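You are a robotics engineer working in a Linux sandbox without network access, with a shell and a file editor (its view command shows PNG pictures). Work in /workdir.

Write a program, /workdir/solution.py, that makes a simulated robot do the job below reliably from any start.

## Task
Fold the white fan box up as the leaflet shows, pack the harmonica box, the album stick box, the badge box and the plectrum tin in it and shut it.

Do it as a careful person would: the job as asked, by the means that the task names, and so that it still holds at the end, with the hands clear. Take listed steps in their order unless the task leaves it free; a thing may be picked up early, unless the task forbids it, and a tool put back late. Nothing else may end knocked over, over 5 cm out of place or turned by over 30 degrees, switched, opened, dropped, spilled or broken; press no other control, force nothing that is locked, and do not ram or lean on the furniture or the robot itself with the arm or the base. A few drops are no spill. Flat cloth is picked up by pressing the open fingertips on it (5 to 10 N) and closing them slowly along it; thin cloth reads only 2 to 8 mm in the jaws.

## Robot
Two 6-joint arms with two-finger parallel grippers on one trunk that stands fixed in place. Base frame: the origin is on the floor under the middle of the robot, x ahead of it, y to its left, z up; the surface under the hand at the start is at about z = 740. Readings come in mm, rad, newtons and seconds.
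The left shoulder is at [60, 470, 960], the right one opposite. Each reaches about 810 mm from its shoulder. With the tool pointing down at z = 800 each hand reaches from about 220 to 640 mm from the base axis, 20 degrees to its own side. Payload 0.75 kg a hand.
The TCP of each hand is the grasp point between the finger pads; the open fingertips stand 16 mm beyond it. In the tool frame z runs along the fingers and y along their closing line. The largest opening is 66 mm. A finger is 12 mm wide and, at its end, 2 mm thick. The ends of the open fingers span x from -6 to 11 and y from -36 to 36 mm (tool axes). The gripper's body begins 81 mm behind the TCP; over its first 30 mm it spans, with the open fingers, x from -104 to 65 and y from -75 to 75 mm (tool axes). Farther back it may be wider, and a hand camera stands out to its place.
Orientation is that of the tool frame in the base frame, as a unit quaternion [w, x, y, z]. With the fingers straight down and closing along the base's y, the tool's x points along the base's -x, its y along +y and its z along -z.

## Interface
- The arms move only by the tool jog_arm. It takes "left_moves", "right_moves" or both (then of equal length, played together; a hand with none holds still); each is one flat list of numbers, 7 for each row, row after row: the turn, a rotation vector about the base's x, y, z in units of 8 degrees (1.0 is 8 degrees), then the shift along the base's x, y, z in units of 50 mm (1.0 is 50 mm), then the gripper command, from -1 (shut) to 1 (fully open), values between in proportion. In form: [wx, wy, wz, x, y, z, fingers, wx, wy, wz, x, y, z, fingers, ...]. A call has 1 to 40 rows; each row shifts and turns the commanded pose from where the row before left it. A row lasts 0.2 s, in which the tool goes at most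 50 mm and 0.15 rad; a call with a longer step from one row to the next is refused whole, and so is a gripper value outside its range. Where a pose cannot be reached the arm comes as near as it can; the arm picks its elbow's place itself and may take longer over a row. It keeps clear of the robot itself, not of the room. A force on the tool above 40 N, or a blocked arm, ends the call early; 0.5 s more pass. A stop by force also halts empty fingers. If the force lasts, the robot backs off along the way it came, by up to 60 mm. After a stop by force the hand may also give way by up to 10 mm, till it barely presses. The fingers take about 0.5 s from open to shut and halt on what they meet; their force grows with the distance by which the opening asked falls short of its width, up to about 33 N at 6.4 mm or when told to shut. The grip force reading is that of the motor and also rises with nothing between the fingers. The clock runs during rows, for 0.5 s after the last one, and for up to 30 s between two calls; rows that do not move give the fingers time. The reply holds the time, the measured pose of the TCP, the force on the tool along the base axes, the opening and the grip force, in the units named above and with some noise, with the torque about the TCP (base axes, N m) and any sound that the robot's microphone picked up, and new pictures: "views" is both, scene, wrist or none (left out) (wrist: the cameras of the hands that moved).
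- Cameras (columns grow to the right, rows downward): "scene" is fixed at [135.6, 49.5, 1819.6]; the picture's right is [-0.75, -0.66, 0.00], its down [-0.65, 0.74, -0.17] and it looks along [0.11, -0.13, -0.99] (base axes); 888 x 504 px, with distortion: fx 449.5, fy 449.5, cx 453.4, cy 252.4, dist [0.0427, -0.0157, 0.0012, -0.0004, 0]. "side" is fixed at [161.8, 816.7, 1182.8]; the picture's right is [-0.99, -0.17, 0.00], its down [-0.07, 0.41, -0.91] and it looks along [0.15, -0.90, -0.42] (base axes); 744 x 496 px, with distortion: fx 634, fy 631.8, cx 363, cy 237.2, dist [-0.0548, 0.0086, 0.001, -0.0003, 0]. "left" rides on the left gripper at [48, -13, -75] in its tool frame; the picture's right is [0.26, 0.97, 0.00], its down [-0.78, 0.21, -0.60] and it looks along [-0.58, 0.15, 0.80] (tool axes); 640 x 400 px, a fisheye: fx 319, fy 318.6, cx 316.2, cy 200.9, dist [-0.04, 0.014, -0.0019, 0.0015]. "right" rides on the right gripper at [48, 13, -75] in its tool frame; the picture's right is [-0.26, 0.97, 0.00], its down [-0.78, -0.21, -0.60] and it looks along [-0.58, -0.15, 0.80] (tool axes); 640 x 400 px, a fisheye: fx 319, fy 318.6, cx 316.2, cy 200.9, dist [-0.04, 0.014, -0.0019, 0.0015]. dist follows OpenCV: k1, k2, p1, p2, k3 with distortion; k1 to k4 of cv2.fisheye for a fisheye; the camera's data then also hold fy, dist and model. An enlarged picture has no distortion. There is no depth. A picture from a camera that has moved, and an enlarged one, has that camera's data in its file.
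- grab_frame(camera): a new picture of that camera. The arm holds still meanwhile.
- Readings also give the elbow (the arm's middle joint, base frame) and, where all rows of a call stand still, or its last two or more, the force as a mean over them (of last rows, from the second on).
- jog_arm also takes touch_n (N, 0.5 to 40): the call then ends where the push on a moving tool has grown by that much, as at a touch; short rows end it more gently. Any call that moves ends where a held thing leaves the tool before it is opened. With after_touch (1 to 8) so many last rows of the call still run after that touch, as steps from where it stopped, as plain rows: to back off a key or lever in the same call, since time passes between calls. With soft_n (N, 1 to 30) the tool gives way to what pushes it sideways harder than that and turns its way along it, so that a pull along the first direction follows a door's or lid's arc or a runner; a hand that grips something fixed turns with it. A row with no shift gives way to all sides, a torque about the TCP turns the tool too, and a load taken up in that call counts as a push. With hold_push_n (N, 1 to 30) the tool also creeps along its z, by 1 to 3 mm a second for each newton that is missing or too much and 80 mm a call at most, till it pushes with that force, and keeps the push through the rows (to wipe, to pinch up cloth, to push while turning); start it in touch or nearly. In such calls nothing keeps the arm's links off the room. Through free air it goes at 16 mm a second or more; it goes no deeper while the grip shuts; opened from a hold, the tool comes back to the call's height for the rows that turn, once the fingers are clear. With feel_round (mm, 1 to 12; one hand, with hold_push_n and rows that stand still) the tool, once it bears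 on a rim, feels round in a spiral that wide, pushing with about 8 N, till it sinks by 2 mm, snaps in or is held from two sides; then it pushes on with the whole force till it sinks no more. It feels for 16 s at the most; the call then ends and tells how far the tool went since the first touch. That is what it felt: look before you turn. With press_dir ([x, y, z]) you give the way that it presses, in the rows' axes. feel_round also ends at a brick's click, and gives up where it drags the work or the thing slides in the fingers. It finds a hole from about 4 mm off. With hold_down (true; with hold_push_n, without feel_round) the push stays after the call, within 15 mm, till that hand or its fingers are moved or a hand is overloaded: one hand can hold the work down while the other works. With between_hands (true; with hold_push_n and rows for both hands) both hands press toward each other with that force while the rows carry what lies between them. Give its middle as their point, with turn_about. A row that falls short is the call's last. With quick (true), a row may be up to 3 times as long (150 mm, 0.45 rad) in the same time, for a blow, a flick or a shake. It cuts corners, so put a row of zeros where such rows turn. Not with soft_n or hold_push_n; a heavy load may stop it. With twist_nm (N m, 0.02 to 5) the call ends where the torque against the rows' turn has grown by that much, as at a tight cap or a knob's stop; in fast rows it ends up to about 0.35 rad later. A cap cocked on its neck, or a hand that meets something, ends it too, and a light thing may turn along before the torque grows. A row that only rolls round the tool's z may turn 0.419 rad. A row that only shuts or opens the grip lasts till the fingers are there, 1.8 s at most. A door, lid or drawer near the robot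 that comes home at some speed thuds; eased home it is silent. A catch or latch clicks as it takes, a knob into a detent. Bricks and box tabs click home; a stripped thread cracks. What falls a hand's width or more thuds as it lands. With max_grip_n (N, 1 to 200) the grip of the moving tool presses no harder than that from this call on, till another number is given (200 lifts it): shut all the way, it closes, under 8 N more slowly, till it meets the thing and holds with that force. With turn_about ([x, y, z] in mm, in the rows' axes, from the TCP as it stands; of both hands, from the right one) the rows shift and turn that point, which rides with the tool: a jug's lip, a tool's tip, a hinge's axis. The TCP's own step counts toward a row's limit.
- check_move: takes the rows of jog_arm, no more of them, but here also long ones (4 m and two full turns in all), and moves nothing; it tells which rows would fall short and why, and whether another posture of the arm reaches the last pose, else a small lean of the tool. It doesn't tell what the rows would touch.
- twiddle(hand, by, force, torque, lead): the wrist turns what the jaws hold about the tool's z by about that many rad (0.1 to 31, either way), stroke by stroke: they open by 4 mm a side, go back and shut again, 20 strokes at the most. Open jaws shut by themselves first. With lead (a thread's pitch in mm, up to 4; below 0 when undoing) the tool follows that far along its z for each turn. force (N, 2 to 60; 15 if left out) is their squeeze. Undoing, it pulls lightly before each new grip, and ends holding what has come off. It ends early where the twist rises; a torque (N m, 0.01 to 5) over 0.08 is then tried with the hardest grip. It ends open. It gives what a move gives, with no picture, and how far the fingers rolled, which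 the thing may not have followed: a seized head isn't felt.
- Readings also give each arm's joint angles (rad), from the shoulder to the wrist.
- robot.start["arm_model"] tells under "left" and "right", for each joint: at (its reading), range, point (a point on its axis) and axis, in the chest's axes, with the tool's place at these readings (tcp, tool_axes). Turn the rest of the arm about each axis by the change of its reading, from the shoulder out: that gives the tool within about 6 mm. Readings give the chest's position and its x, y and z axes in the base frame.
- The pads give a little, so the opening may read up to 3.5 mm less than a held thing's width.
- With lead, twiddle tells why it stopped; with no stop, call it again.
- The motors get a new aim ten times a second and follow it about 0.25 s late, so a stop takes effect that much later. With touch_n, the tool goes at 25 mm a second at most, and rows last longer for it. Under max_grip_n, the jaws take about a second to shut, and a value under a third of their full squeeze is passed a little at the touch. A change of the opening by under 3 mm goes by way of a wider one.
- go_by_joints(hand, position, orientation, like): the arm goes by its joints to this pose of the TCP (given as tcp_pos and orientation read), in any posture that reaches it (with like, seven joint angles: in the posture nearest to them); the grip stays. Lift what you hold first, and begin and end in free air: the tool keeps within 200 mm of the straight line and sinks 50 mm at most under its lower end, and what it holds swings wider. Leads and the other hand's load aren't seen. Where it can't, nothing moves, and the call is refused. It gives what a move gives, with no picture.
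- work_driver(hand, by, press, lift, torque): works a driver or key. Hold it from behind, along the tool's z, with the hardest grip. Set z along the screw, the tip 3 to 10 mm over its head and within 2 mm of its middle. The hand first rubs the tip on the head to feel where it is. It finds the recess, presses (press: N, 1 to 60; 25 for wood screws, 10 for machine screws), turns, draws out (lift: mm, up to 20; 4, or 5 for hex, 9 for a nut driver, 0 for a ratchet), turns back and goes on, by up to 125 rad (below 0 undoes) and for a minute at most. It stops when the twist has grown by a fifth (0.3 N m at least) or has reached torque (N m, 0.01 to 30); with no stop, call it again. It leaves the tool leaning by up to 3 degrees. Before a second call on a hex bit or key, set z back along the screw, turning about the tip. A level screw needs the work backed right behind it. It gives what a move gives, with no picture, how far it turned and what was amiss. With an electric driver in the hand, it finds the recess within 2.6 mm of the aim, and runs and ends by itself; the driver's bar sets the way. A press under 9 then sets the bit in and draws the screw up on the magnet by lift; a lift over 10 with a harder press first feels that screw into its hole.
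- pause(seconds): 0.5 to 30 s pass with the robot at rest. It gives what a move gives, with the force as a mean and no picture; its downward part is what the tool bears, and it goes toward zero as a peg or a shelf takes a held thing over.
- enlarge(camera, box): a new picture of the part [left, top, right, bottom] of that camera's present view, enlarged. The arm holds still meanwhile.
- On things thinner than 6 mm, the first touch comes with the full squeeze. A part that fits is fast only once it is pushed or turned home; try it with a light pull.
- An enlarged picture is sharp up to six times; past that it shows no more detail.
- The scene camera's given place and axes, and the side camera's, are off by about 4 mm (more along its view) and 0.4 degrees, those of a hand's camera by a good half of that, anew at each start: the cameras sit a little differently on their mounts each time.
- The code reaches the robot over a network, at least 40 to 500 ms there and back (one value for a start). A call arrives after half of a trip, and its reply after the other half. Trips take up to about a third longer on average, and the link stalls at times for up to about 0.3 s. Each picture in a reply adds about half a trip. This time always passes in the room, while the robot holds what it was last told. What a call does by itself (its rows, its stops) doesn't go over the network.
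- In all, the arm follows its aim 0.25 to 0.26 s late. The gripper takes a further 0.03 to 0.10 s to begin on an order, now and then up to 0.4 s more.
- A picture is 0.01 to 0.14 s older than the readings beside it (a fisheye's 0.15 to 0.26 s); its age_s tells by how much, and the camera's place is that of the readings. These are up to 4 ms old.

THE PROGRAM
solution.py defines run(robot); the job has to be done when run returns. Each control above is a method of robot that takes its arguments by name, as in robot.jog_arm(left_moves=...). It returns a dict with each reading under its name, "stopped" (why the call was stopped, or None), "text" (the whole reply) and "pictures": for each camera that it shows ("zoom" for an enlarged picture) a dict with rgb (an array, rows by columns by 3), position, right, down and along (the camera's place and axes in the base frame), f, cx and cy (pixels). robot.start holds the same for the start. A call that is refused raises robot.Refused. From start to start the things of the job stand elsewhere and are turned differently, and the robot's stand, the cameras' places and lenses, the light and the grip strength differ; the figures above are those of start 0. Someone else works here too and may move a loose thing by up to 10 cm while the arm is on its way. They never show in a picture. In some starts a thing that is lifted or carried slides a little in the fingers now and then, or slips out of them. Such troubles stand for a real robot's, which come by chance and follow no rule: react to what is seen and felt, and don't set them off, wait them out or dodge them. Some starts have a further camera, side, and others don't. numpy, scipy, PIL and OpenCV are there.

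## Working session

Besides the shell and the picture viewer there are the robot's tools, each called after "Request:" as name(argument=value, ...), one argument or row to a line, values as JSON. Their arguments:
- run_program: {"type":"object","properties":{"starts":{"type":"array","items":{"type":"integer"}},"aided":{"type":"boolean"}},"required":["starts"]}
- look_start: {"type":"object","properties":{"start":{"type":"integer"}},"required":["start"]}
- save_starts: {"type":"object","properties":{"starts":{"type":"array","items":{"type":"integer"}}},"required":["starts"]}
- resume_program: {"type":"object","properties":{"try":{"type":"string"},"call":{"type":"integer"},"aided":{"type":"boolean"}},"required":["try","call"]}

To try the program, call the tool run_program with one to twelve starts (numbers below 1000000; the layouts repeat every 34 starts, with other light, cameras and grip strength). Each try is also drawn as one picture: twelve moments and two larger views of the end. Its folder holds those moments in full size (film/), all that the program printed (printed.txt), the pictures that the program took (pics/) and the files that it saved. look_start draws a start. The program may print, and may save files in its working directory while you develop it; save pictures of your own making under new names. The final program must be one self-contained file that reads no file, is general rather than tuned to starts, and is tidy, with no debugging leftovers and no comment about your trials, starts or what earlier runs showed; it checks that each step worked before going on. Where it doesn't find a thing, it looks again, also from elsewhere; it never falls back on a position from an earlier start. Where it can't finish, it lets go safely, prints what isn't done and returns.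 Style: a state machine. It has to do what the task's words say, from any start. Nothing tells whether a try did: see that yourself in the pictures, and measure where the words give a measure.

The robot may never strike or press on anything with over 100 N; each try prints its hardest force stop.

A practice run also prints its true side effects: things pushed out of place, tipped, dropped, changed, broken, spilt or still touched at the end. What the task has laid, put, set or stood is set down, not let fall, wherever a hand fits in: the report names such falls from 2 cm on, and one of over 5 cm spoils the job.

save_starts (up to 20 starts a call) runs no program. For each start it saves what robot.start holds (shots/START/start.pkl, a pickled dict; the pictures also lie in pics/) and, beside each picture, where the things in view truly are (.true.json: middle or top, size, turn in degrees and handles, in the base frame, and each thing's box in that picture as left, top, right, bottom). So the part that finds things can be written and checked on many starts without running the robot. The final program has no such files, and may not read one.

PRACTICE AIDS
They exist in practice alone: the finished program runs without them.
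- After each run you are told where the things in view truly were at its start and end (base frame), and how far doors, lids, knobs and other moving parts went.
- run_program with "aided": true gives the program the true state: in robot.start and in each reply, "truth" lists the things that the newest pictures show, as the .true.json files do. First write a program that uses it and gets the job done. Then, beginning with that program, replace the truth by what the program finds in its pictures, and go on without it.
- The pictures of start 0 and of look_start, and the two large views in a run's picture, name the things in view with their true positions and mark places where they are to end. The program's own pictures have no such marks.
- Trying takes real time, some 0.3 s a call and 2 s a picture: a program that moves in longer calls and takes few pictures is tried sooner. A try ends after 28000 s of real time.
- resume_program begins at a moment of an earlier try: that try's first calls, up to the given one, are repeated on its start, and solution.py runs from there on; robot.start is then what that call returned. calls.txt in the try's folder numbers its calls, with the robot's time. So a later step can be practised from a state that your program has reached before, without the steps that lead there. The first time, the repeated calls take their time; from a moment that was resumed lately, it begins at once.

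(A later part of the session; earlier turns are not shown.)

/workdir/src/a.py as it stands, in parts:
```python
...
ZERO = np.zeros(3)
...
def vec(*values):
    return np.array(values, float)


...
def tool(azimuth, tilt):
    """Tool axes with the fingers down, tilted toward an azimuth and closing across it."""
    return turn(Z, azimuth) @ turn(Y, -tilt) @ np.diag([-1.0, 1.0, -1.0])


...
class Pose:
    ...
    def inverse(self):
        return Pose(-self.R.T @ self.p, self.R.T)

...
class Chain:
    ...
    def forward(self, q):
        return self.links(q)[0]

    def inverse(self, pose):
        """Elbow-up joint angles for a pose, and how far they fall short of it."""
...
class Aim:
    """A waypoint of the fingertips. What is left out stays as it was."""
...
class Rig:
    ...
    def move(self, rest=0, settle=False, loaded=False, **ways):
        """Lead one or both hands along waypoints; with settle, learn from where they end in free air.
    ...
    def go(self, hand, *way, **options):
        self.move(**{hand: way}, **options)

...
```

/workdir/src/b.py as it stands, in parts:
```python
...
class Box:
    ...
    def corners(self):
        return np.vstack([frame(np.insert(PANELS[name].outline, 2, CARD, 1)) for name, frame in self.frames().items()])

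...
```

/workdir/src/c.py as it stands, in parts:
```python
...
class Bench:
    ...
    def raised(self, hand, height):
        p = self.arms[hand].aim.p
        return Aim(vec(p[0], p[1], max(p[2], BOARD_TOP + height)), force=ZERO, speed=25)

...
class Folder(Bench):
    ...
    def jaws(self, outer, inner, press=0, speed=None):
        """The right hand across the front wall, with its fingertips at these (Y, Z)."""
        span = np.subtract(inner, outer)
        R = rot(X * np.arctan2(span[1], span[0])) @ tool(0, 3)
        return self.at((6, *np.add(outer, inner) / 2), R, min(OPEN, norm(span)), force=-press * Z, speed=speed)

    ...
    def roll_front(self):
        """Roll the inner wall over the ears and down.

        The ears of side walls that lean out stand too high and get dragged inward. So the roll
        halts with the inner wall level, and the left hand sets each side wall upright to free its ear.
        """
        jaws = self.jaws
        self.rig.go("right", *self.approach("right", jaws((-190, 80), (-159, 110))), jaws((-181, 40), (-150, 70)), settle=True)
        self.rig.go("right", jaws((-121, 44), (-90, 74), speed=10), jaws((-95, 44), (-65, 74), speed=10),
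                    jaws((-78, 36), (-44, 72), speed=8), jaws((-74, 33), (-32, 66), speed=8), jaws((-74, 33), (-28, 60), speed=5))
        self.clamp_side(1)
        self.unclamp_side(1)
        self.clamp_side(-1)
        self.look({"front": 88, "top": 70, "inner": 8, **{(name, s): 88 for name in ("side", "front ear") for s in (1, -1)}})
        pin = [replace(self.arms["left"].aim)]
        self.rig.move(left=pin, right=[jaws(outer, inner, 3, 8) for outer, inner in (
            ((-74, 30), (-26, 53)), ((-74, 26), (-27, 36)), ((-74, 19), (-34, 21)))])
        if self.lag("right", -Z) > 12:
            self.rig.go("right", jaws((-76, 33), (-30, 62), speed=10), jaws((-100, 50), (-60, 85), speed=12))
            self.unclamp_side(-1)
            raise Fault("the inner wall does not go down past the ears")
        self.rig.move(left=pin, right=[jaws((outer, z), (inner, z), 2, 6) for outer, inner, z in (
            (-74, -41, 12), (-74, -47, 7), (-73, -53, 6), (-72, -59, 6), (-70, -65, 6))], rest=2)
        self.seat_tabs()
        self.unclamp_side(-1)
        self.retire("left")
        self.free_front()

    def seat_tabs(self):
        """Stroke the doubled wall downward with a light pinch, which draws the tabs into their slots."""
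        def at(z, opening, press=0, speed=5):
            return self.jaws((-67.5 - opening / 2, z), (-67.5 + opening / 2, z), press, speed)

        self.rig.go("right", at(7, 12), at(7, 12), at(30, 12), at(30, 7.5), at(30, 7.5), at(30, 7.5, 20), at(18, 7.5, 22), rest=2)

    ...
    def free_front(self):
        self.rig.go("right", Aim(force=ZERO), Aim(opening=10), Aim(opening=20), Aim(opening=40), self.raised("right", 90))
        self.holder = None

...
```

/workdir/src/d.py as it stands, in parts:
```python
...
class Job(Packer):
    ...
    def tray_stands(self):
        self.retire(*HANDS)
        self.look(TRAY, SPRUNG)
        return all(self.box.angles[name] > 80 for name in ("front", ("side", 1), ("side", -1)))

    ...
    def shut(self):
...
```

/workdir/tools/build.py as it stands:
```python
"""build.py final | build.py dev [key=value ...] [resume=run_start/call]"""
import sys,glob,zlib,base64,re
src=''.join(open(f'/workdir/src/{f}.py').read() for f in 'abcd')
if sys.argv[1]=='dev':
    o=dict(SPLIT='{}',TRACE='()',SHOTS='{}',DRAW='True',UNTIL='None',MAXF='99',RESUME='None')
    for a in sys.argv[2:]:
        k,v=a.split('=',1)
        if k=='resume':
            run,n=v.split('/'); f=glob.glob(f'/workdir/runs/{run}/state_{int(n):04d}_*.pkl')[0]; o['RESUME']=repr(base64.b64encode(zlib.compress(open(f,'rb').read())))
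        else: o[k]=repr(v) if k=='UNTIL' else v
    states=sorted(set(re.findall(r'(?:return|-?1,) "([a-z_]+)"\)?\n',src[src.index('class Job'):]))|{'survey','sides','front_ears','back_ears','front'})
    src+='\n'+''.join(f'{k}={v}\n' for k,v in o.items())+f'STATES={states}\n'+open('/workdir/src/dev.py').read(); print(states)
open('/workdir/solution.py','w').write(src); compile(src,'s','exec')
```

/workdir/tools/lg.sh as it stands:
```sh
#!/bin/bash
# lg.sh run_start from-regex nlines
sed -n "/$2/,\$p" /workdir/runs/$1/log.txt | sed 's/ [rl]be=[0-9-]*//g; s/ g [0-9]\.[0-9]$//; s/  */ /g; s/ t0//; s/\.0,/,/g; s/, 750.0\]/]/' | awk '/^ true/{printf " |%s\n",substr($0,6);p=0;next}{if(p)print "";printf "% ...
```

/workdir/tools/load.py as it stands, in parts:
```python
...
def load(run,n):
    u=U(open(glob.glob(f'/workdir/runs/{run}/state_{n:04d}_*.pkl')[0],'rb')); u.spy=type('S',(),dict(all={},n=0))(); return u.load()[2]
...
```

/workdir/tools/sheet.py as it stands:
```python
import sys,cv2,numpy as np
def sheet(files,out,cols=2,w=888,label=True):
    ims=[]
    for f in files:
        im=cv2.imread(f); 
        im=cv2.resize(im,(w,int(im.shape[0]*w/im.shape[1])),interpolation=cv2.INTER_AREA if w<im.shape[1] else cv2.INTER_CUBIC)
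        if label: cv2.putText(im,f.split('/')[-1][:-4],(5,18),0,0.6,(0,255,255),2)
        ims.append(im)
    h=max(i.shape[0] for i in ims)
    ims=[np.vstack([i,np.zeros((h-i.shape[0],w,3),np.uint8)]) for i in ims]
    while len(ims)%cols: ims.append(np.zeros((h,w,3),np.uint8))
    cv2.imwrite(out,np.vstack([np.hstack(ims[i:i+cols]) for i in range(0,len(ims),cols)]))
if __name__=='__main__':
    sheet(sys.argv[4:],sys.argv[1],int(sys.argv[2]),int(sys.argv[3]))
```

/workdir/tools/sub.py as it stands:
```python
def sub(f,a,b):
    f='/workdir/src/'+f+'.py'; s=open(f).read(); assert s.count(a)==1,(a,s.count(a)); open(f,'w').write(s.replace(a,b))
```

```bash
cd /workdir && cat > /tmp/e.py <<'EOF'
exec(open('tools/sub.py').read())
sub('c','''        self.rig.move(left=pin, right=[jaws((outer, z), (inner, z), 2, 6) for outer, inner, z in (
            (-74, -41, 12), (-74, -47, 7), (-73, -53, 6), (-72, -59, 6), (-70, -65, 6))], rest=2)
        self.seat_tabs()
''','''        self.rig.go("right", jaws((-74, 12), (-40, 12), 2, 6), jaws((-74, 5), (-42, 5), 3, 5), rest=2)
        for _ in range(4):
            self.pinch_foot()
            self.seat_tabs()
            if self.arms["right"].opening < 10.2:
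                break
''')
sub('c','''    def seat_tabs(self):
        """Stroke the doubled wall downward with a light pinch, which draws the tabs into their slots."""
        def at(z, opening, press=0, speed=5):
            return self.jaws((-67.5 - opening / 2, z), (-67.5 + opening / 2, z), press, speed)

''','''    def astride(self, z, opening, press=0):
        """The right hand on both faces of the front wall, which stays where it is as the jaws shut."""
        outer = np.interp(opening, [5, 32], [-70, -74])
        return self.jaws((outer, z), (outer + opening, z), press, 5)

    def pinch_foot(self):
        """The tabs scrape over the floor, so the inner wall is pushed home at its very foot."""
        wide = min(32, self.arms["right"].opening + 6)
        self.rig.go("right", Aim(force=ZERO, opening=wide), self.astride(5, wide, 3), Aim(), Aim(),
                    *[self.astride(5, opening, 1) for opening in np.linspace(wide, 3, 6)[1:]], rest=2)

    def seat_tabs(self):
        """Stroke the doubled wall downward with a light pinch, which draws the tabs into their slots."""
        def at(z, opening, press=0, speed=5):
            return self.jaws((-67.5 - opening / 2, z), (-67.5 + opening / 2, z), press, speed)

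''')
sub('c','Aim(opening=10), Aim(opening=20), Aim(opening=40), self.raised("right", 90))','*[Aim(opening=w) for w in (10, 20, 40, 60, 60)], self.raised("right", 90))')
sub('d','''        return all(self.box.angles[name] > 80 for name in ("front", ("side", 1), ("side", -1)))''','''        return self.box.angles["front"] > 70 and self.box.angles["inner"] > 65''')
EOF
python3 /tmp/e.py; ls runs/062_start5/state_* runs/062_start30/state_* | grep roll; python3 tools/build.py dev UNTIL=lock MAXF=0 SPLIT="{'seat_tabs':1,'pinch_foot':3}" resume=062_start5/158 >/dev/null
```

```text
runs/062_start30/state_0141_roll.pkl
runs/062_start30/state_0168_roll.pkl
runs/062_start30/state_0193_roll.pkl
runs/062_start5/state_0158_roll.pkl
runs/062_start5/state_0185_roll.pkl
```

Request:
resume_program(
  try="062_start5",
  call=158,
  aided=true,
)

```text
start 5: the program ran to its end; ended at 336 s after 39 calls; force stops 0; side effects: none; picture: runs/063_start5/film.png
truly, at the start (base frame, mm): white fan box middle [362.0, -79.0, 750.0], turned 0.0 degrees; harmonica box middle [460.0, 323.0, 760.0], turned 176.0 degrees; white fan box inside top [362.0, -77.0, 752.0], turned 0.0 degrees; album stick box middle [418.0, -374.0, 758.0], turned -84.0 degrees; badge box middle [479.0, -387.0, 758.0], turned -78.0 degrees; plectrum tin middle [297.0, 362.0, 758.0], turned -168.0 degrees; white fan box wall top middle [362.0, -205.0, 750.0], turned to -0.0 degrees (shut 90.0, open 0.0); white fan box front wall middle [362.0, -176.0, 750.0], turned to -0.0 degrees (shut 90.0, open 0.0); white fan box inner wall middle [362.0, -233.0, 750.0], turned to -0.0 degrees (shut 90.0, open 0.0); white fan box right front ear middle [477.0, -176.0, 750.0], turned to -0.0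 degrees (shut 90.0, open 0.0); white fan box right side middle [477.0, -79.0, 750.0], turned to 0.0 degrees (shut 90.0, open 0.0); white fan box left front ear middle [247.0, -176.0, 750.0], turned to -0.0 degrees (shut 90.0, open 0.0); box leaflet middle [633.0, -77.0, 873.0], turned -94.0 degrees; packing project board middle [347.0, -20.0, 744.0], turned -90.0 degrees; white fan box left side middle [247.0, -79.0, 750.0], turned to 0.0 degrees (shut 90.0, open 0.0); white fan box left lid wing middle [258.0, 114.0, 750.0], turned to 0.0 degrees (shut 90.0, open 0.0)
truly, at the end (base frame, mm): white fan box middle [395.0, -82.0, 751.0], turned 0.0 degrees; harmonica box middle [460.0, 323.0, 760.0], turned 176.0 degrees; white fan box inside top [395.0, -80.0, 752.0], turned 0.0 degrees; album stick box middle [418.0, -374.0, 758.0], turned -84.0 degrees; badge box middle [479.0, -387.0, 758.0], turned -77.0 degrees; plectrum tin middle [297.0, 362.0, 758.0], turned -168.0 degrees; white fan box left lid wing middle [290.0, 110.0, 751.0], turned to 0.0 degrees (shut 90.0, open 0.0); white fan box left front ear middle [336.0, -150.0, 776.0], turned to 89.6 degrees (shut 90.0, open 0.0); white fan box left side middle [306.0, -82.0, 776.0], turned to 90.0 degrees (shut 90.0, open 0.0); white fan box wall top middle [396.0, -150.0, 802.0], turned to 82.7 degrees (shut 90.0, open 0.0); white fan box front wall middle [396.0, -153.0, 776.0], turned to 89.5 degrees (shut 90.0, open 0.0); white fan box inner wall middle [396.0, -146.0, 777.0], turned to 96.5 degrees (shut 90.0, open 0.0); white fan box lid flap middle [393.0, 195.0, 751.0], turned to 0.0 degrees (shut 90.0, open 0.0); white fan box left back ear middle [325.0, 7.0, 776.0], turned to 43.5 degrees (shut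 90.0, open 0.0); white fan box lid middle [394.0, 108.0, 751.0], turned to 0.1 degrees (shut 90.0, open 0.0); packing project board middle [346.0, -20.0, 744.0], turned -90.0 degrees
truly, parts that move: white fan box wall top turns from 90 (shut) to 0 (open) degrees: -0 at the start, -0.2 to 98.1 on the way, 82.7 at the end; white fan box front wall turns from 90 (shut) to 0 (open) degrees: -0 at the start, -0.1 to 98.8 on the way, 89.5 at the end; white fan box inner wall turns from 90 (shut) to 0 (open) degrees: -0 at the start, -0.3 to 109.3 on the way, 96.5 at the end; white fan box right front ear turns from 90 (shut) to 0 (open) degrees: -0 at the start, -0 to 135.8 on the way, 89.6 at the end; white fan box right side turns from 90 (shut) to 0 (open) degrees: 0 at the start, 0 to 90.1 on the way, 88.8 at the end; white fan box left front ear turns from 90 (shut) to 0 (open) degrees: -0 at the start, -1.1 to 135.7 on the way, 89.6 at the end; white fan box left side turns from 90 (shut) to 0 (open) degrees: 0 at the start, 0 to 90.6 on the way, 90 at the end; white fan box left lid wing turns from 90 (shut) to 0 (open) degrees: 0 at the start, 0 to 0 on the way, 0 at the end
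```

```bash
cd /workdir && tools/lg.sh 063_start5 'look' 40 190; tools/lg.sh 062_start13 '=== wings' 42 170
```

```text
[166] look [390.3 -77.7] 1.7 s+=87 s-=87 fe+=88 fe-=88 be+=61 be-=35 front=90 top=66 inner=6 209/0.83 209/0.83 cpu 0.4 | [391, -79] 1.0 wt=70 iw=5 ls=91 fw=90 rfe=92 lfe=90 rs=88
[167] 304s roll_front:1080 l [-90. 23.7 9.9] err [ 0.1 -1.1 1.9] F [-3.9 6.3 16.3] w 15.3
[167] 304s roll_front:1080 r [ 10.1 -53.8 24. ] err [4.1 0.2 4. ] F [-1.2 -1.3 4.4] w 40.3
 STOP stopped in row 6 (right hand): the held thing left the tool; the commanded pose is now the measured one []
[170] 309s roll_front:1086 r [ 6.9 -59.1 2.3] err [ 0.9 -1.1 -2.7] F [0. 0.9 3.3] w 32.8
[171] 310s pinch_foot:1104 r [ 7. -59.2 2.2] err [ 1. -1.2 -2.8] F [0.7 0.5 4.7] w 32.9 | [392, -82] 1.0 iw=55 fw=90 ls=90 wt=97 rfe=90 lfe=90 rs=90
[173] 311s pinch_foot:1104 r [ 7. -62.1 2.5] err [ 1. 0. -2.5] F [ 3.7 1.7 -0.1] w 25.2 g 20.0 | [392, -82] 1.0 iw=66 fw=89 wt=94 ls=90 rfe=90 lfe=90 rs=90
[175] 314s pinch_foot:1104 r [ 7.2 -71.1 3.6] err [ 1.2 -2.6 -1.4] F [-0.3 0.2 -0.9] w 8.3 g 21.7 | [392, -82, 751.0] 1.0 fw=90 iw=109 wt=71 ls=90 rfe=90 lfe=90 rs=88
[177] 315s seat_tabs:1112 r [ 7.6 -69.3 5.8] err [ 1.6 -1.8 -1.2] F [ 0.4 -0.8 -3. ] w 12.8 | [392, -82] 1.0 fw=90 iw=109 wt=70 ls=90 rfe=90 lfe=90 rs=88
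[179] 316s seat_tabs:1112 r [ 7.7 -69.2 6.1] err [ 1.7 -1.7 -0.9] F [ 0.4 -0.9 -2.4] w 12.9 | [392, -82] 1.0 fw=90 iw=109 wt=70 ls=90 rfe=90 lfe=90 rs=88
[181] 318s seat_tabs:1112 r [ 7.5 -68.6 27.8] err [ 1.5 -1.1 -2.2] F [ 0.5 -1.6 -3.5] w 12.7 | [393, -81] 1.0 wt=70 iw=109 fw=90 ls=90 rfe=90 lfe=90 rs=88
[183] 319s seat_tabs:1112 r [ 8. -69.1 28.1] err [ 2. -1.6 -1.9] F [ 0.5 -0.8 0.2] w 9.4 g 13.4 | [393, -81, 751.0] 2.0 wt=69 iw=109 fw=90 ls=90 rfe=90 lfe=90 rs=88
[185] 320s seat_tabs:1112 r [ 8.2 -69. 28.3] err [ 2.2 -1.5 -1.7] F [ 0. -1.5 -0.2] w 9.4 g 13.0 | [394, -81, 751.0] 2.0 wt=69 iw=109 fw=90 ls=90 rfe=90 lfe=90 rs=88
[187] 321s seat_tabs:1112 r [ 7.7 -70.4 26.8] err [ 1.7 -2.9 -3.2] F [ 5.9 2.2 13. ] w 8.9 g 12.3 | [393, -81] 1.0 wt=78 iw=103 fw=90 ls=90 rfe=90 lfe=90 rs=89
 heard: click, click
[189] 323s seat_tabs:1112 r [ 2.8 -72.3 6.7] err [ -3.2 -4.8 -11.3] F [3.3 2.3 8.5] w 9.0 | [393, -83] 0.0 fw=90 iw=97 wt=83 ls=90 rfe=90 lfe=90 rs=89
[191] 327s unclamp_side:1062 l [-102.9 27.5 92.7] err [ 1. -0.5 -0.4] F [ 0.6 -2.5 -2.1] w 62.0
[192] 328s retire:878 l [-103.8 29.2 127.3] err [ 0.2 1.2 -2.7] F [ 0.3 -0.7 -1.7] w 62.0
[194] 333s free_front:1133 r [ 8.3 -65.5 90.1] err [2.3 2. 0.1] F [ 0.2 0.5 -1.4] w 60.2
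[195] 334s retire:878 r [ 7.4 -65.8 130.5] err [1.4 1.7 0.5] F [ 0.9 0.9 -1.7] w 60.2
[197] look [394.7 -79.7] 0.8 s+=88 s-=92 fe+=90 fe-=90 be+=61 be-=44 front=88 top=89 inner=89 224/0.68 218/0.64 185/0.50 191/0.51 cpu 0.8 | [395, -82, 751.0] 0.0 lfe=90 ls=90 wt=83 fw=90 iw=
=== lock [197] 336s
END 197 335.7 [395, -82, 751.0] 0.0 lfe=90 ls=90 wt=83 fw=90 iw=96
=== wings [163] 368s
[164] 370s retire:878 l [-77.5 110.2 128.8] err [ 0.5 0.2 -1.2] F [ 0. 0.2 -1.8] w 43.8
[166] 373s retire:878 r [ -1.8 -64.6 129.2] err [-2.1 4.7 -0.8] F [-0.6 0.2 -1.1] w 40.1
[168] look [402.2 -76. ] -0.4 209/0.72 209/0.72 cpu 0.3 | [401, -78] 0.0 llw=1 lfe=90 ls=89 wt=80 fw=90 iw=99 rfe=90
[169] 381s hold:909 r [ 2.3 137. 14.2] err [ 2.3 -3. -1.4] F [-2.7 -2.9 2.4] w 50.2
[170] 383s hold:910 r [ 3.6 138.4 7.5] err [ 3.6 -1.6 1. ] F [ 6. 5.8 26.2] w 49.9
[171] look [402.1 -75.5] -0.4 192/0.75 191/0.75 cpu 0.3 | [401, -78] 0.0 llw=1 rs=89 ls=89
[172] 386s bring:933 r [ 5.1 135.2 7.7] err [-5.9 3.8 1.1] F [ 4.6 5.6 22.5] w 50.5
[173] look [404.4 -78. ] 0.1 188/0.75 189/0.75 cpu 0.3 | [404, -80] 0.0 llw=1 rs=89 ls=89
[174] 389s bring:933 r [ 10.8 133.4 7.6] err [-2.9 0.9 1. ] F [ 2.9 2.7 23.9] w 50.8
[175] look [410.1 -81.5] -0.0 189/0.74 189/0.74 cpu 0.3 | [409, -84] 0.0 llw=1 rs=89 ls=89
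[176] 395s lift_edge:986 l [104.3 204.9 33.5] err [ 1.8 4.1 -0.6] F [ 0.7 -0.1 1.5] w 64.6
[176] 395s lift_edge:986 r [ 5.2 136.4 7.4] err [-2.6 0.5 0.9] F [-2.9 0.1 30.2] w 50.8
[177] 396s touch_edge:968 l [102.8 196.7 14.7] err [-0.9 1.1 -0.7] F [-4.8 2.3 0.2] w 64.6
[178] 398s touch_edge:969 l [ 97.2 196.7 11.1] err [1.6 1.1 0.7] F [13. -2.5 11.3] w 66.0
[179] 400s lift_edge:990 l [102.5 197.8 15.1] err [ 0.1 1.3 -0.8] F [-5.6 3.7 0.3] w 64.6
[180] 401s touch_edge:968 l [104.4 197.7 15.1] err [ 0.8 2. -0.3] F [-5.8 2.5 1.2] w 64.6
[181] 403s touch_edge:969 l [ 97.4 197.3 11.2] err [1.8 1.7 0.8] F [10.4 1.2 10.6] w 65.6
[182] 405s lift_edge:996 l [ 86.9 198.3 38.3] err [-0.4 1.1 -0.4] F [13. -0.5 1. ] w 65.9
[183] 411s fold_wing:1143 l [ 68.8 197.8 90. ] err [ 0.1 -1.9 0.1] F [ 0.3 0.7 -1.8] w 64.6
[184] 412s retire:878 l [ 68. 197.4 129.4] err [-0.7 -2.3 -0.6] F [ 0. 1.1 -1.4] w 64.6
[186] look [411.1 -82.1] 0.1 w+=67 171/0.57 170/0.56 165/0.64 165/0.64 cpu 0.6 | [410, -84] 0.0 rlw=85 llw=1 rs=89 ls=89
 white share {('wing', 1): 0} 0.0
FAULT still flat: [('wing', 1)]
[187] 417s retire:878 l [-330.2 314.6 210.9] err [ 0.2 1.7 -0.1] F [ 0.7 -2.4 0.8] w 64.6
[189] 421s recover:1548 r [ 2.6 122. 25.4] err [-2.5 1.5 -1.3] F [ 3.3 2.3 -2.3] w 64.6
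[190] 423s retire:878 r [ 2.5 121.9 168.1] err [-2.6 1.4 -1.9] F [ 0.4 0.1 -1.2] w 64.6
=== clear [191] 425s
[192] look [408.8 -85.4] -0.1 169/0.57 170/0.58 cpu 0.3 | [408, -88, 751.0] 0.0 lfe=90 llw=1 ls=89 wt=80 fw=90 iw=99 rfe=90
 find harmonica box 22 [493.5 348.3 759.7] yaw 40 tilt [0.8 0.2] | true [492, 347, 760.0] 39.0 0
 find album stick box 18 [ 363.4 -376.1 758.1] yaw -2 tilt [ 0.2 -2.4] | true [361, -381, 754.0] -1.0 22
 find badge box 18 [ 488.4 -347.9 757.8] yaw 39 tilt [0.4 1. ] | true [488, -351, 758.0] 129.0 0
 find plectrum tin 18 [311.3 256.9 758.3] yaw 90 tilt [ 2.1 -2.7] | true [309, 256, 758.0] -173.0 0
=== wings [196] 425s
[197] look [408.8 -85.4] -0.1 174/0.60 174/0.60 cpu 0.3 | [408, -88, 751.0] 0.0 lfe=90 llw=1 ls=89 wt=80 fw=90 iw=99 rfe=90
[198] 435s hold:909 r [ 2.4 138.3 14.9] err [ 2.4 -1.7 -0.6] F [-3.4 -2.1 1.3] w 50.6
[199] 437s hold:910 r [ 2.9 137.6 7.6] err [ 2.9 -2.4 1. ] F [ 4.8 3.8 24.8] w 50.3
[200] look [408.8 -85.3] -0.0 158/0.61 158/0.62 cpu 0.3 | [408, -88] 0.0 rlw=85 llw=1 rs=89 ls=89
[201] 443s lift_edge:986 l [104.2 205. 32.9] err [ 1.6 4.1 -1.2] F [0.4 0.1 0.2] w 64.6
[201] 443s lift_edge:986 r [ 3. 137.2 7.5] err [ 2.9 -2.8 0.9] F [ 0.2 3. 30.5] w 50.3
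[202] 444s touch_edge:968 l [101.9 196.2 14.6] err [-1.7 0.6 -0.8] F [-4.8 2.1 0.6] w 64.6
[203] 446s touch_edge:969 l [ 93. 196. 11.6] err [-2.6 0.3 1.2] F [ 5.7 1.1 14.2] w 65.2
```

```bash
cd /workdir; python3 tools/sheet.py /tmp/s.png 2 1400 runs/062_start13/look0186.jpg runs/062_start13/look0192.jpg; grep -h -E 'look.* w[+-]=' -A1 runs/06[12]_start*/log.txt | grep -v '^--' | paste - - | sed 's/  */ /g' | grep -E 'w[+-]=' | sed -E 's/.*\] [-0-9.]+ (w.*) cpu.*t0/\1 |/' | cut -c1-150 | head -40; tools/lg.sh 062_start28 '=== pack' 30 170
```

```text
[210] look [409.2 -99. ] 0.2 be+=92 be-=87 w+=85 207/0.81 207/0.81 cpu 0.3	 true [414.0, -97.0, 750.0] 1.0 t0 rbe=91 lbe=92 rlw=86 llw=1 rs=89 ls=89
[212] look [419.4 -97.8] -0.3 be+=92 be-=87 w+=85 200/0.80 201/0.81 cpu 0.3	 true [424.0, -95.0, 751.0] 0.0 t0 rbe=91 lbe=92 rlw=86 llw=1 rs=89 ls=89
[223] look [417.3 -97.6] -0.6 be+=92 be-=87 w+=85 w-=88 237/0.82 237/0.82 cpu 0.3	 true [422.0, -95.0, 751.0] 0.0 t0 rbe=91 lbe=92 rlw=86 llw=87 rs=89
[225] look [403.1 -91.8] 0.0 be+=92 be-=87 w+=85 w-=88 246/0.82 246/0.82 cpu 0.3	 true [408.0, -89.0, 750.0] 0.0 t0 rbe=91 lbe=92 rlw=86 llw=87 rs=89 
[228] look [403. -91.9] -0.0 be+=91 be-=86 w+=85 w-=88 259/0.73 260/0.73 cpu 0.3	 true [408.0, -89.0, 751.0] 0.0 t0 lfe=90 ls=89 llw=87 wt=83 fw=90 iw
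[231] look [403. -92.5] -0.0 be+=92 be-=86 w+=85 w-=88 254/0.84 252/0.84 cpu 0.3	 true [408.0, -90.0, 750.0] 0.0 t0 iw=97 fw=90 wt=84 rfe=90 lfe=90 rs
[244] look [401.4 -95.1] -0.1 be+=89 be-=85 w+=85 w-=88 back=15 flap=43 278/0.78 277/0.78 cpu 0.3	 true [406.0, -91.0, 750.0] 0.0 t0 llw=87 lfe=90 ls=
[245] look [401.5 -95.2] -0.1 be+=89 be-=85 w+=85 w-=88 back=15 flap=43 276/0.78 277/0.78 cpu 0.3	 true [406.0, -91.0, 750.0] 0.0 t0 llw=87 lfe=90 ls=
[264] look [401.5 -95.2] -0.1 be+=89 be-=84 w+=85 w-=88 back=15 flap=43 274/0.78 274/0.78 cpu 0.3	 true [406.0, -91.0, 750.0] 0.0 t0 llw=87 lfe=90 ls=
[282] look [401.5 -95.2] -0.1 be+=89 be-=84 w+=85 w-=88 back=15 flap=43 274/0.78 274/0.78 cpu 0.4	 true [406.0, -91.0, 750.0] 0.0 t0 llw=87 lfe=90 ls=
[301] look [401.5 -95.2] -0.1 be+=89 be-=85 w+=85 w-=88 back=15 flap=43 274/0.78 274/0.78 cpu 0.5	 true [406.0, -91.0, 750.0] 0.0 t0 llw=87 lfe=90 ls=
[320] look [401.3 -96.7] 0.1 be+=89 be-=84 w+=85 w-=88 back=15 flap=43 273/0.78 273/0.78 cpu 0.4	 true [406.0, -92.0, 750.0] 1.0 t0 llw=87 lfe=90 ls=8
[351] look [401.3 -96.7] 0.1 be+=89 be-=84 w+=85 w-=88 back=15 flap=43 275/0.79 276/0.79 cpu 0.4	 true [406.0, -92.0, 750.0] 1.0 t0 llw=87 lfe=90 ls=8
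[382] look [401.3 -96.7] 0.1 be+=89 be-=84 w+=85 w-=88 back=15 flap=43 276/0.79 277/0.79 cpu 0.4	 true [406.0, -92.0, 750.0] 1.0 t0 llw=87 lfe=90 ls=8
[413] look [401.3 -96.7] 0.1 be+=89 be-=84 w+=85 w-=88 back=15 flap=43 276/0.79 277/0.79 cpu 0.4	 true [406.0, -92.0, 750.0] 1.0 t0 llw=87 lfe=90 ls=8
[184] look [ 407.6 -100.8] 0.9 be+=90 be-=90 w+=85 218/0.73 218/0.73 cpu 0.3	 true [409.0, -105.0, 750.0] 0.0 t0 rbe=92 lbe=93 rlw=86 llw=1 rs=89 ls=9
[186] look [421.8 -96.4] 0.2 be+=90 be-=90 w+=85 210/0.72 210/0.72 cpu 0.3	 true [423.0, -101.0, 751.0] 0.0 t0 rbe=91 lbe=93 rlw=86 llw=1 rs=89 ls=90
[188] look [ 426.9 -101. ] -0.7 be+=90 be-=90 w+=85 211/0.72 211/0.72 cpu 0.3	 true [428.0, -105.0, 750.0] -1.0 t0 rbe=91 lbe=92 rlw=86 llw=1 rs=89 ls
[190] look [421. -95.7] 0.1 be+=90 be-=90 w+=85 209/0.72 209/0.72 cpu 0.3	 true [422.0, -100.0, 750.0] 0.0 t0 rbe=91 lbe=92 rlw=86 llw=1 rs=89 ls=90
[201] look [419.6 -96.2] 0.0 be+=90 be-=90 w+=85 w-=88 247/0.74 247/0.74 cpu 0.3	 true [421.0, -100.0, 751.0] 0.0 t0 rbe=91 lbe=92 rlw=86 llw=87 rs=89
[203] look [403.1 -94. ] 0.2 be+=90 be-=90 w+=85 w-=88 255/0.75 254/0.74 cpu 0.3	 true [404.0, -98.0, 750.0] 0.0 t0 rbe=91 lbe=92 rlw=86 llw=87 rs=89 
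[206] look [403.2 -93.7] 0.1 be+=90 be-=90 w+=85 w-=88 264/0.67 264/0.67 cpu 0.3	 true [404.0, -98.0, 750.0] 0.0 t0 ls=90 lfe=90 llw=87 wt=88 fw=89 iw
[209] look [403.1 -94.9] 0.1 be+=90 be-=90 w+=85 w-=88 266/0.88 266/0.88 cpu 0.3	 true [404.0, -99.0, 750.0] 0.0 t0 iw=92 fw=90 wt=88 lfe=90 rfe=90 ls
[222] look [402.1 -97.2] 0.2 be+=90 be-=90 w+=84 w-=89 back=14 flap=47 280/0.71 280/0.71 cpu 0.4	 true [403.0, -100.0, 750.0] 0.0 t0 llw=87 ls=90 lfe=
[223] look [402.1 -97.2] 0.2 be+=90 be-=90 w+=84 w-=89 back=14 flap=47 282/0.71 282/0.71 cpu 0.4	 true [403.0, -100.0, 750.0] 0.0 t0 llw=87 ls=90 lfe=
[241] look [402.1 -97.2] 0.2 be+=90 be-=90 w+=84 w-=89 back=14 flap=47 282/0.71 282/0.71 cpu 0.3	 true [403.0, -100.0, 750.0] 0.0 t0 llw=87 ls=90 lfe=
[260] look [402.1 -97.3] 0.2 be+=90 be-=90 w+=84 w-=89 back=14 flap=47 282/0.72 282/0.72 cpu 0.3	 true [403.0, -100.0, 750.0] 0.0 t0 llw=87 ls=90 lfe=
[280] look [402.2 -97.2] 0.2 be+=90 be-=90 w+=84 w-=89 back=14 flap=47 282/0.71 282/0.71 cpu 0.4	 true [403.0, -100.0, 750.0] 0.0 t0 llw=87 ls=90 lfe=
[299] look [402.2 -97.2] 0.2 be+=90 be-=90 w+=84 w-=89 back=14 flap=47 282/0.72 282/0.72 cpu 0.4	 true [403.0, -100.0, 750.0] 0.0 t0 llw=87 ls=90 lfe=
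[318] look [400.8 -99.5] -1.1 be+=90 be-=90 w+=84 w-=89 back=8 flap=44 lid=2 158/0.55 177/0.69 136/0.36 136/0.36 286/0.72 286/0.72 cpu 1.1	 true [402.
[332] look [ 400.3 -104.5] -1.3 be+=90 be-=90 w+=84 w-=89 back=84 flap=90 lid=87 161/0.84 162/0.85 114/0.39 159/0.41 107/0.34 108/0.34 cpu 1.2	 true [
[338] look [ 400.4 -104.5] -1.3 be+=90 be-=90 w+=84 w-=93 back=85 flap=90 lid=97 136/0.55 134/0.55 108/0.36 149/0.38 99/0.28 108/0.29 cpu 1.2	 true [4
[204] look [407.3 -99.2] 0.1 be+=90 be-=90 w+=85 199/0.70 199/0.70 cpu 0.3	 true [404.0, -97.0, 750.0] 0.0 t0 rbe=93 lbe=94 rlw=86 llw=1 rs=89 ls=89
[206] look [399.3 -99. ] -0.1 be+=90 be-=90 w+=85 203/0.70 203/0.70 cpu 0.3	 true [396.0, -97.0, 750.0] 0.0 t0 rbe=92 lbe=94 rlw=86 llw=1 rs=89 ls=89
[217] look [396.5 -99.6] -0.5 be+=90 be-=90 w+=85 w-=89 241/0.73 241/0.73 cpu 0.3	 true [393.0, -98.0, 750.0] 0.0 t0 rbe=92 lbe=94 rlw=86 llw=88 rs=89
[219] look [402.7 -90.4] -0.5 be+=90 be-=90 w+=85 w-=89 243/0.74 242/0.74 cpu 0.3	 true [399.0, -88.0, 751.0] 0.0 t0 rbe=92 lbe=94 rlw=86 llw=88 rs=89
[222] look [403. -90.] -0.5 be+=90 be-=90 w+=85 w-=89 261/0.68 261/0.68 cpu 0.3	 true [400.0, -88.0, 750.0] 0.0 t0 lfe=90 ls=89 llw=88 wt=87 fw=89 iw=
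[225] look [403. -90.4] -0.5 be+=90 be-=90 w+=85 w-=89 262/0.86 262/0.86 cpu 0.3	 true [400.0, -88.0, 750.0] 0.0 t0 iw=93 fw=90 wt=87 rfe=90 lfe=90 rs
[238] look [402.7 -91.9] -0.6 be+=90 be-=90 w+=84 w-=89 back=14 flap=46 280/0.73 280/0.73 cpu 0.4	 true [399.0, -88.0, 750.0] 0.0 t0 llw=88 lfe=90 ls=
[239] look [402.7 -91.9] -0.6 be+=90 be-=90 w+=84 w-=89 back=14 flap=46 281/0.73 281/0.73 cpu 0.4	 true [399.0, -88.0, 750.0] 0.0 t0 llw=88 lfe=90 ls=
=== pack [234] 469s
[235] look [402.4 -74.9] -0.4 back=16 flap=43 214/0.69 214/0.69 cpu 0.4 | [399, -75] 0.0 llw=88 lfe=90 ls=89 lf=47 wt=85 fw=90 iw=94
 find harmonica box 22 [411.1 375.4 760. ] yaw 45 tilt [ 1.2 -0.7] | true [406, 375, 760.0] 45.0 0
 find album stick box 18 [ 417.3 -371.8 758.2] yaw 0 tilt [-0.3 -3.9] | true [417, -376, 754.0] 180.0 24
 find badge box 18 [ 483.9 -306.3 757.9] yaw 166 tilt [0.2 0.2] | true [482, -309, 758.0] 76.0 0
 find plectrum tin 18 [250.9 252. 758.1] yaw 45 tilt [-0.8 -0.2] | true [246, 250, 758.0] -91.0 0
 find harmonica box 22 [411.1 375.5 760. ] yaw 45 tilt [ 1.3 -0.6] | true [406, 375, 760.0] 45.0 0
[241] 476s pick:1350 l [ 15.4 535.4 114.4] err [ 2.4 3. -0.3] F [0.8 0. 1.9] w 65.8
[243] 478s pick:1352 l [ 42.1 483.9 87.5] err [-1.1 -1.7 -0.8] F [-2.9 0.1 1. ] w 65.8
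 sight harmonica box 22 [410.8 376.2 758. ] yaw 45 tilt [-0.1 -0.1] | true [406, 375, 760.0] 45.0 0
[245] 480s pick:1363 l [ 10.3 456.6 32.7] err [-1.4 -0.6 1. ] F [-2.5 -0.4 0.5] w 54.6
[246] 481s pick:1364 l [ 3.1 448.7 7.6] err [-0.2 -0.2 1.3] F [0.3 1. 1.3] w 54.6
[247] 483s pick:1367 l [ 1.3 448.3 6.1] err [-2. -0.6 -0.2] F [0.7 0.9 2.9] w 31.2 g 29.9
[248] 485s pick:1373 l [ 6.8 452.3 19.7] err [-0.9 -1. -0.3] F [-1. -0.1 -3.2] w 31.2 g 29.7
[249] 492s carry:1402 l [ 6. 41.3 65.3] err [-3. -1.7 -3.8] F [ 1.2 -1.8 1.1] w 31.2 g 29.7
[251] look [ 305.2 -198.4] -31.0 back=21 flap=39 6/0.02 3/0.01 7/0.03 184/0.77 cpu 0.9 | [303, -199, 751.0] -31.0 l=-1 lf=47 llw=88 rlw=84 bw=20 ls=89 rs=89
[252] 496s carry:1402 l [-9. 54.4 63. ] err [-18. 11.4 -6.4] F [-1.2 4.4 -0.3] w 31.2 g 29.5
[253] look [ 305.6 -198.4] -31.3 back=19 flap=43 189/0.77 188/0.77 cpu 0.5 | [303, -199] -31.0 bw=20 ls=89 wt=85 rs=89 iw=94 l=-1 fw=90 lfe=90
 load [-0.6 -0. -0.4] [0.2 0.2 0.2]
[255] 499s put:1410 l [-7.2 45.8 56. ] err [-15.1 2.9 31.2] F [-4.2 4.6 15.6] w 31.3 g 29.7
FAULT the left hand is not where it was sent
[256] 500s put_back:1561 l [-6.9 45.7 56. ] err [-14.8 2.9 31.2] F [-3.5 5.4 15.8] w 31.2 g 29.8
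 choose_parking harmonica box 22 [420.2 206.8 760.1] yaw 90 tilt [0. 0.] | true [319, -145, 814.0] 150.0 1
[257] 508s carry:1402 l [-118.9 415.3 68.3] err [-4.9 5.2 2.5] F [-0.2 -0.4 -0.7] w 31.2 g 30.1
 load [-1.4 0.9 0.2] [-0.6 -5.7 -0. ]
[259] 510s put:1410 l [-120.4 410. 21.7] err [-6.2 1.3 -0.8] F [-2. 2.1 -0.5] w 31.2 g 29.8
[260] 511s put:1411 l [-111.1 408. 7.5] err [ 3.1 -0.8 2.5] F [-4.7 2.4 1.2] w 31.2 g 30.0
[261] 514s let_go:1422 l [-112.4 408.2 83.9] err [ 1.9 -0.5 1.4] F [ 0. 0.4 -1.6] w 38.7
[262] 517s recover:1548 l [-104.6 396.5 106.5] err [ 1.5 -0.6 1. ] F [-0.8 1.3 -0.9] w 52.5
[263] 518s retire:878 l [-104.1 397.1 171.9] err [ 2. -0.1 1.9] F [-0.3 0.1 -1.6] w 52.5
```

View /tmp/s.png

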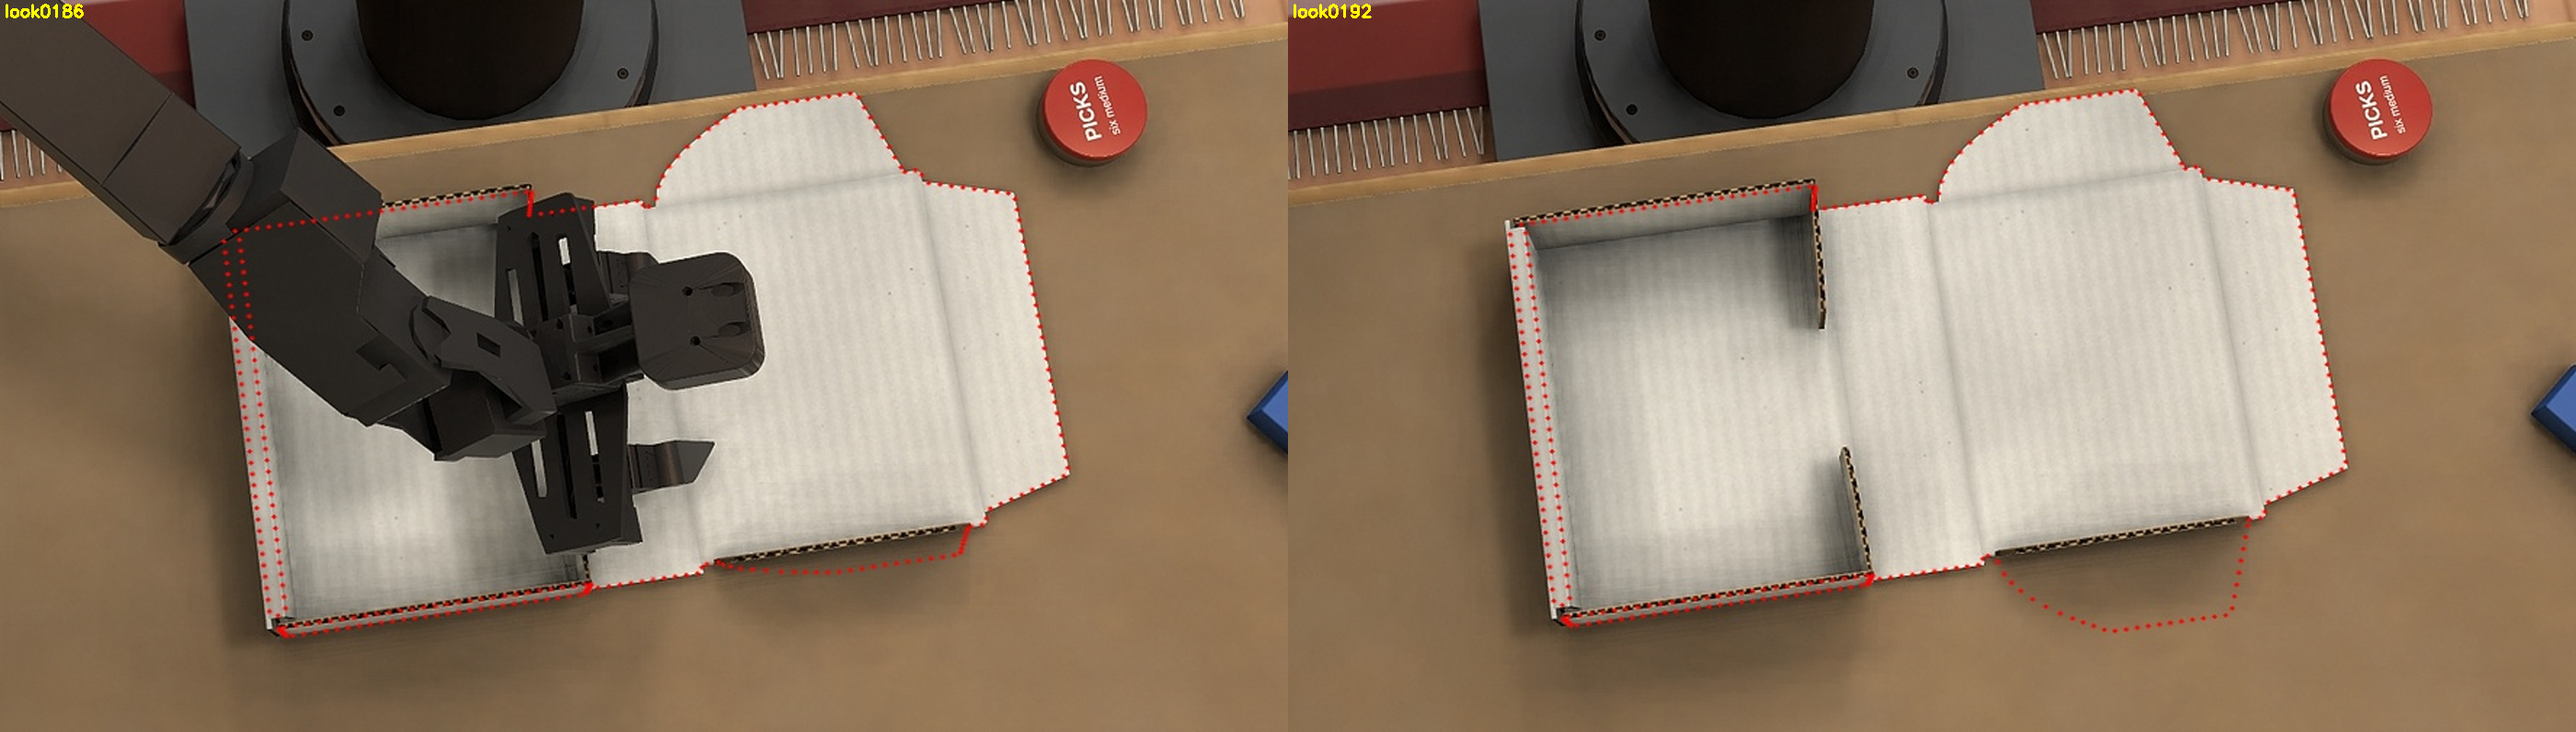

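```bash
cd /workdir && cat tools/load.py; cat > /tmp/t.py <<'EOF'
exec(open('/workdir/tools/load.py').read())
J=load('062_start28',234)
J=J[2] if isinstance(J,tuple) else J
arm=J.arms['left']
B=J.box.pose
a=Pose(vec(412,380,749+125),tool(45,25)); b=Pose(B(vec(9,44,125)),tool(0,25))
for az in (45,-135):
  a.R=tool(az,25)
  q0=arm.chain.inverse(a)[0]; q1=arm.chain.inverse(b)[0]; print(q0,q1)
  for t in np.linspace(0,1,9):
    P=arm.chain.forward(q0+(q1-q0)*t); print(np.round(B.inverse()(P.p)),np.round(P.R[:,2],2))
print(B.inverse()(J.box.corners())[:,2].max())
EOF
python3 /tmp/t.py; grep -n 'pack \[' -A28 runs/061_start5/log.txt | grep -B6 -A3 -m1 FAULT | cut -c1-170; grep -B12 -m1 -A2 'FAULT.*not where\|FAULT.*come down' runs/061_start5/log.txt | cut -c1-170
```

```text
"""offline: load(run, n) -> job ; view(run, job, n, cam)"""
import sys,glob,json,os,numpy as np,cv2
os.makedirs('/tmp/off',exist_ok=True); os.chdir('/tmp/off')
src=''.join(open(f'/workdir/src/{f}.py').read() for f in 'abcd')+'\nSPLIT={};TRACE=();SHOTS={};DRAW=False;UNTIL=None;MAXF=9;RESUME=None;STATES=[]\n'+open('/workdir/src/dev.py').read()
exec(src)
def load(run,n):
    u=U(open(glob.glob(f'/workdir/runs/{run}/state_{n:04d}_*.pkl')[0],'rb')); u.spy=type('S',(),dict(all={},n=0))(); return u.load()[2]
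def pic(run,name):
    f=glob.glob(f'/workdir/runs/{run}/pics/{name}.png')[0]; d=json.load(open(f[:-4]+'.json')); d['rgb']=cv2.imread(f)[:,:,::-1].copy(); return d
[ 0.5  0.1  2.1 -0.6  0.9  1.6] [ 1.1  0.9  0.8 -0.4  1.3  1.2]
[  7. 455. 125.] [ 0.3  0.3 -0.9]
[ 34. 408. 132.] [ 0.3  0.3 -0.9]
[ 55. 357. 136.] [ 0.4  0.2 -0.9]
[ 67. 303. 139.] [ 0.4  0.2 -0.9]
[ 71. 249. 140.] [ 0.4  0.2 -0.9]
[ 68. 194. 138.] [ 0.4  0.1 -0.9]
[ 56. 141. 135.] [ 0.4  0.1 -0.9]
[ 36.  91. 131.] [ 0.4  0.1 -0.9]
[  9.  44. 125.] [ 0.4  0.  -0.9]
[ 0.1  0.3  1.8  0.3  1.4 -2.4] [ 1.1  0.9  0.8 -0.4  1.3  1.2]
[  7. 455. 125.] [-0.3 -0.3 -0.9]
[ 29. 423. 119.] [-0.3 -0.2 -0.9]
[ 49. 383. 115.] [-0.2 -0.1 -1. ]
[ 63. 337. 112.] [-0.1  0.  -1. ]
[ 71. 285. 110.] [-0.   0.1 -1. ]
[ 71. 227. 111.] [ 0.1  0.1 -1. ]
[ 61. 167. 114.] [ 0.2  0.1 -1. ]
[ 41. 105. 118.] [ 0.3  0.1 -0.9]
[  9.  44. 125.] [ 0.4  0.  -0.9]
87.69711850897602
367-   sight plectrum tin [291.4 362.  758. ] yaw 115 tilt [ 0.1 -0. ] | true [297.0, 362.0, 758.0] -168.0 0
368-[341] 668s pick:1307 l [-204.3  449.7   29.6] err [-1.2 -0.6 -2.4] F [-1.3  1.6  1. ] w 64.7 g 0.0
369-[342] 669s pick:1308 l [-218.9  457.3    8.2] err [-1.4 -0.2 -0.9] F [ 0.2 -0.4  0.8] w 64.7 g 0.0
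370-[343] 671s pick:1311 l [-220.2  458.7    8.5] err [-2.7  1.3 -0.6] F [-0.2  0.4  1.9] w 46.9 g 22.1
371-[344] 672s pick:1317 l [-211.1  453.    21.5] err [-1.3 -0.6  0.1] F [-0.2  1.  -2.1] w 46.9 g 21.7
372-[346] 682s put:1348 l [ 47.7 -14.7  46.6] err [ -8.5   7.2 -23.1] F [-2.7  3.1  0.1] w 46.9 g 21.8
373-FAULT the left hand is not where it was sent
374-[347] 683s put_back:1472 l [ 47.1 -16.   46.8] err [ -9.2   5.8 -22.8] F [ 2.4 -4.1  0. ] w 46.9 g 22.0
375-   choose_parking plectrum tin [284.7 201.5 758.4] yaw 91 tilt [0. 0.] | true [297.0, 362.0, 758.0] -168.0 0
376-[348] 692s put:1348 l [-172.   310.    67.2] err [-0.8  1.7  0.2] F [ 0.7 -0.2  1.6] w 46.9 g 21.3
[315] 624s put:1352 r [-48.2 -11.4   6.3] err [ 1.7 -0.9 -0. ] F [ 0.7 -1.2  3.3] w 42.5 g 21.5
[316] 627s let_go:1363 r [-49.9 -10.9  84.1] err [ 0.1 -0.4  2.8] F [ 0.5  0.1 -1.7] w 51.2 g 0.0
   sight badge box [ 299.6 -131.6  760.1] yaw 162 tilt [-0.   0.1] | true [300.0, -134.0, 761.0] -109.0 0
[318] 628s retire:856 r [-49.6  -9.7 131.9] err [0.4 0.8 1.9] F [ 1.1  0.4 -1.1] w 51.2 g 0.0
[320] look [ 349.3 -137.3] -18.5 be+=90 be-=90 w-=178 w+=87 back=11 flap=47 187/0.62 186/0.62 cpu 0.4
      true [348.0, -137.0, 750.0] -19.0 t0 lfe=90 ls=89 wt=80 fw=90 iw=100 llw=87 lbe=92 lf=46 rs=89
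   find plectrum tin [291.6 361.2 758.6] yaw 135 tilt [-0.5 -2. ] | true [297.0, 362.0, 758.0] -168.0 0
[323] 636s pick:1294 l [-230.6  503.   117.5] err [-0.2 -3.8  0.8] F [0.9 0.  0.3] w 64.7 g 0.1
[325] 638s pick:1296 l [-217.2  455.    89.6] err [ 0.5  1.7 -0.1] F [-1.6  0.1 -0.2] w 64.7 g 0.0
   sight plectrum tin [291.8 362.3 758.2] yaw 108 tilt [ 0.1 -0. ] | true [297.0, 362.0, 758.0] -168.0 0
  STOP None ['left hand out of reach, approached as far as the arm can: row 2 (row 2: joint 6 at its end (1 is at the shoulder); short by 4.0 mm and 0.035 rad)']
[327] 639s pick:1307 l [-217.   454.7   77.7] err [-15.1  -2.1  45.3] F [-1.3 -0.3  0.1] w 64.7 g 0.1
FAULT the left hand is not where it was sent
[328] 641s recover:1459 l [-217.4  453.4  144. ] err [-14.6  -3.   45.9] F [-0.1  0.3 -2.4] w 64.7 g 0.0
[329] 643s retire:856 l [-220.4  454.3  215.7] err [-17.7  -2.1  45.7] F [-0.2  0.2 -1. ] w 64.7 g 0.0
```

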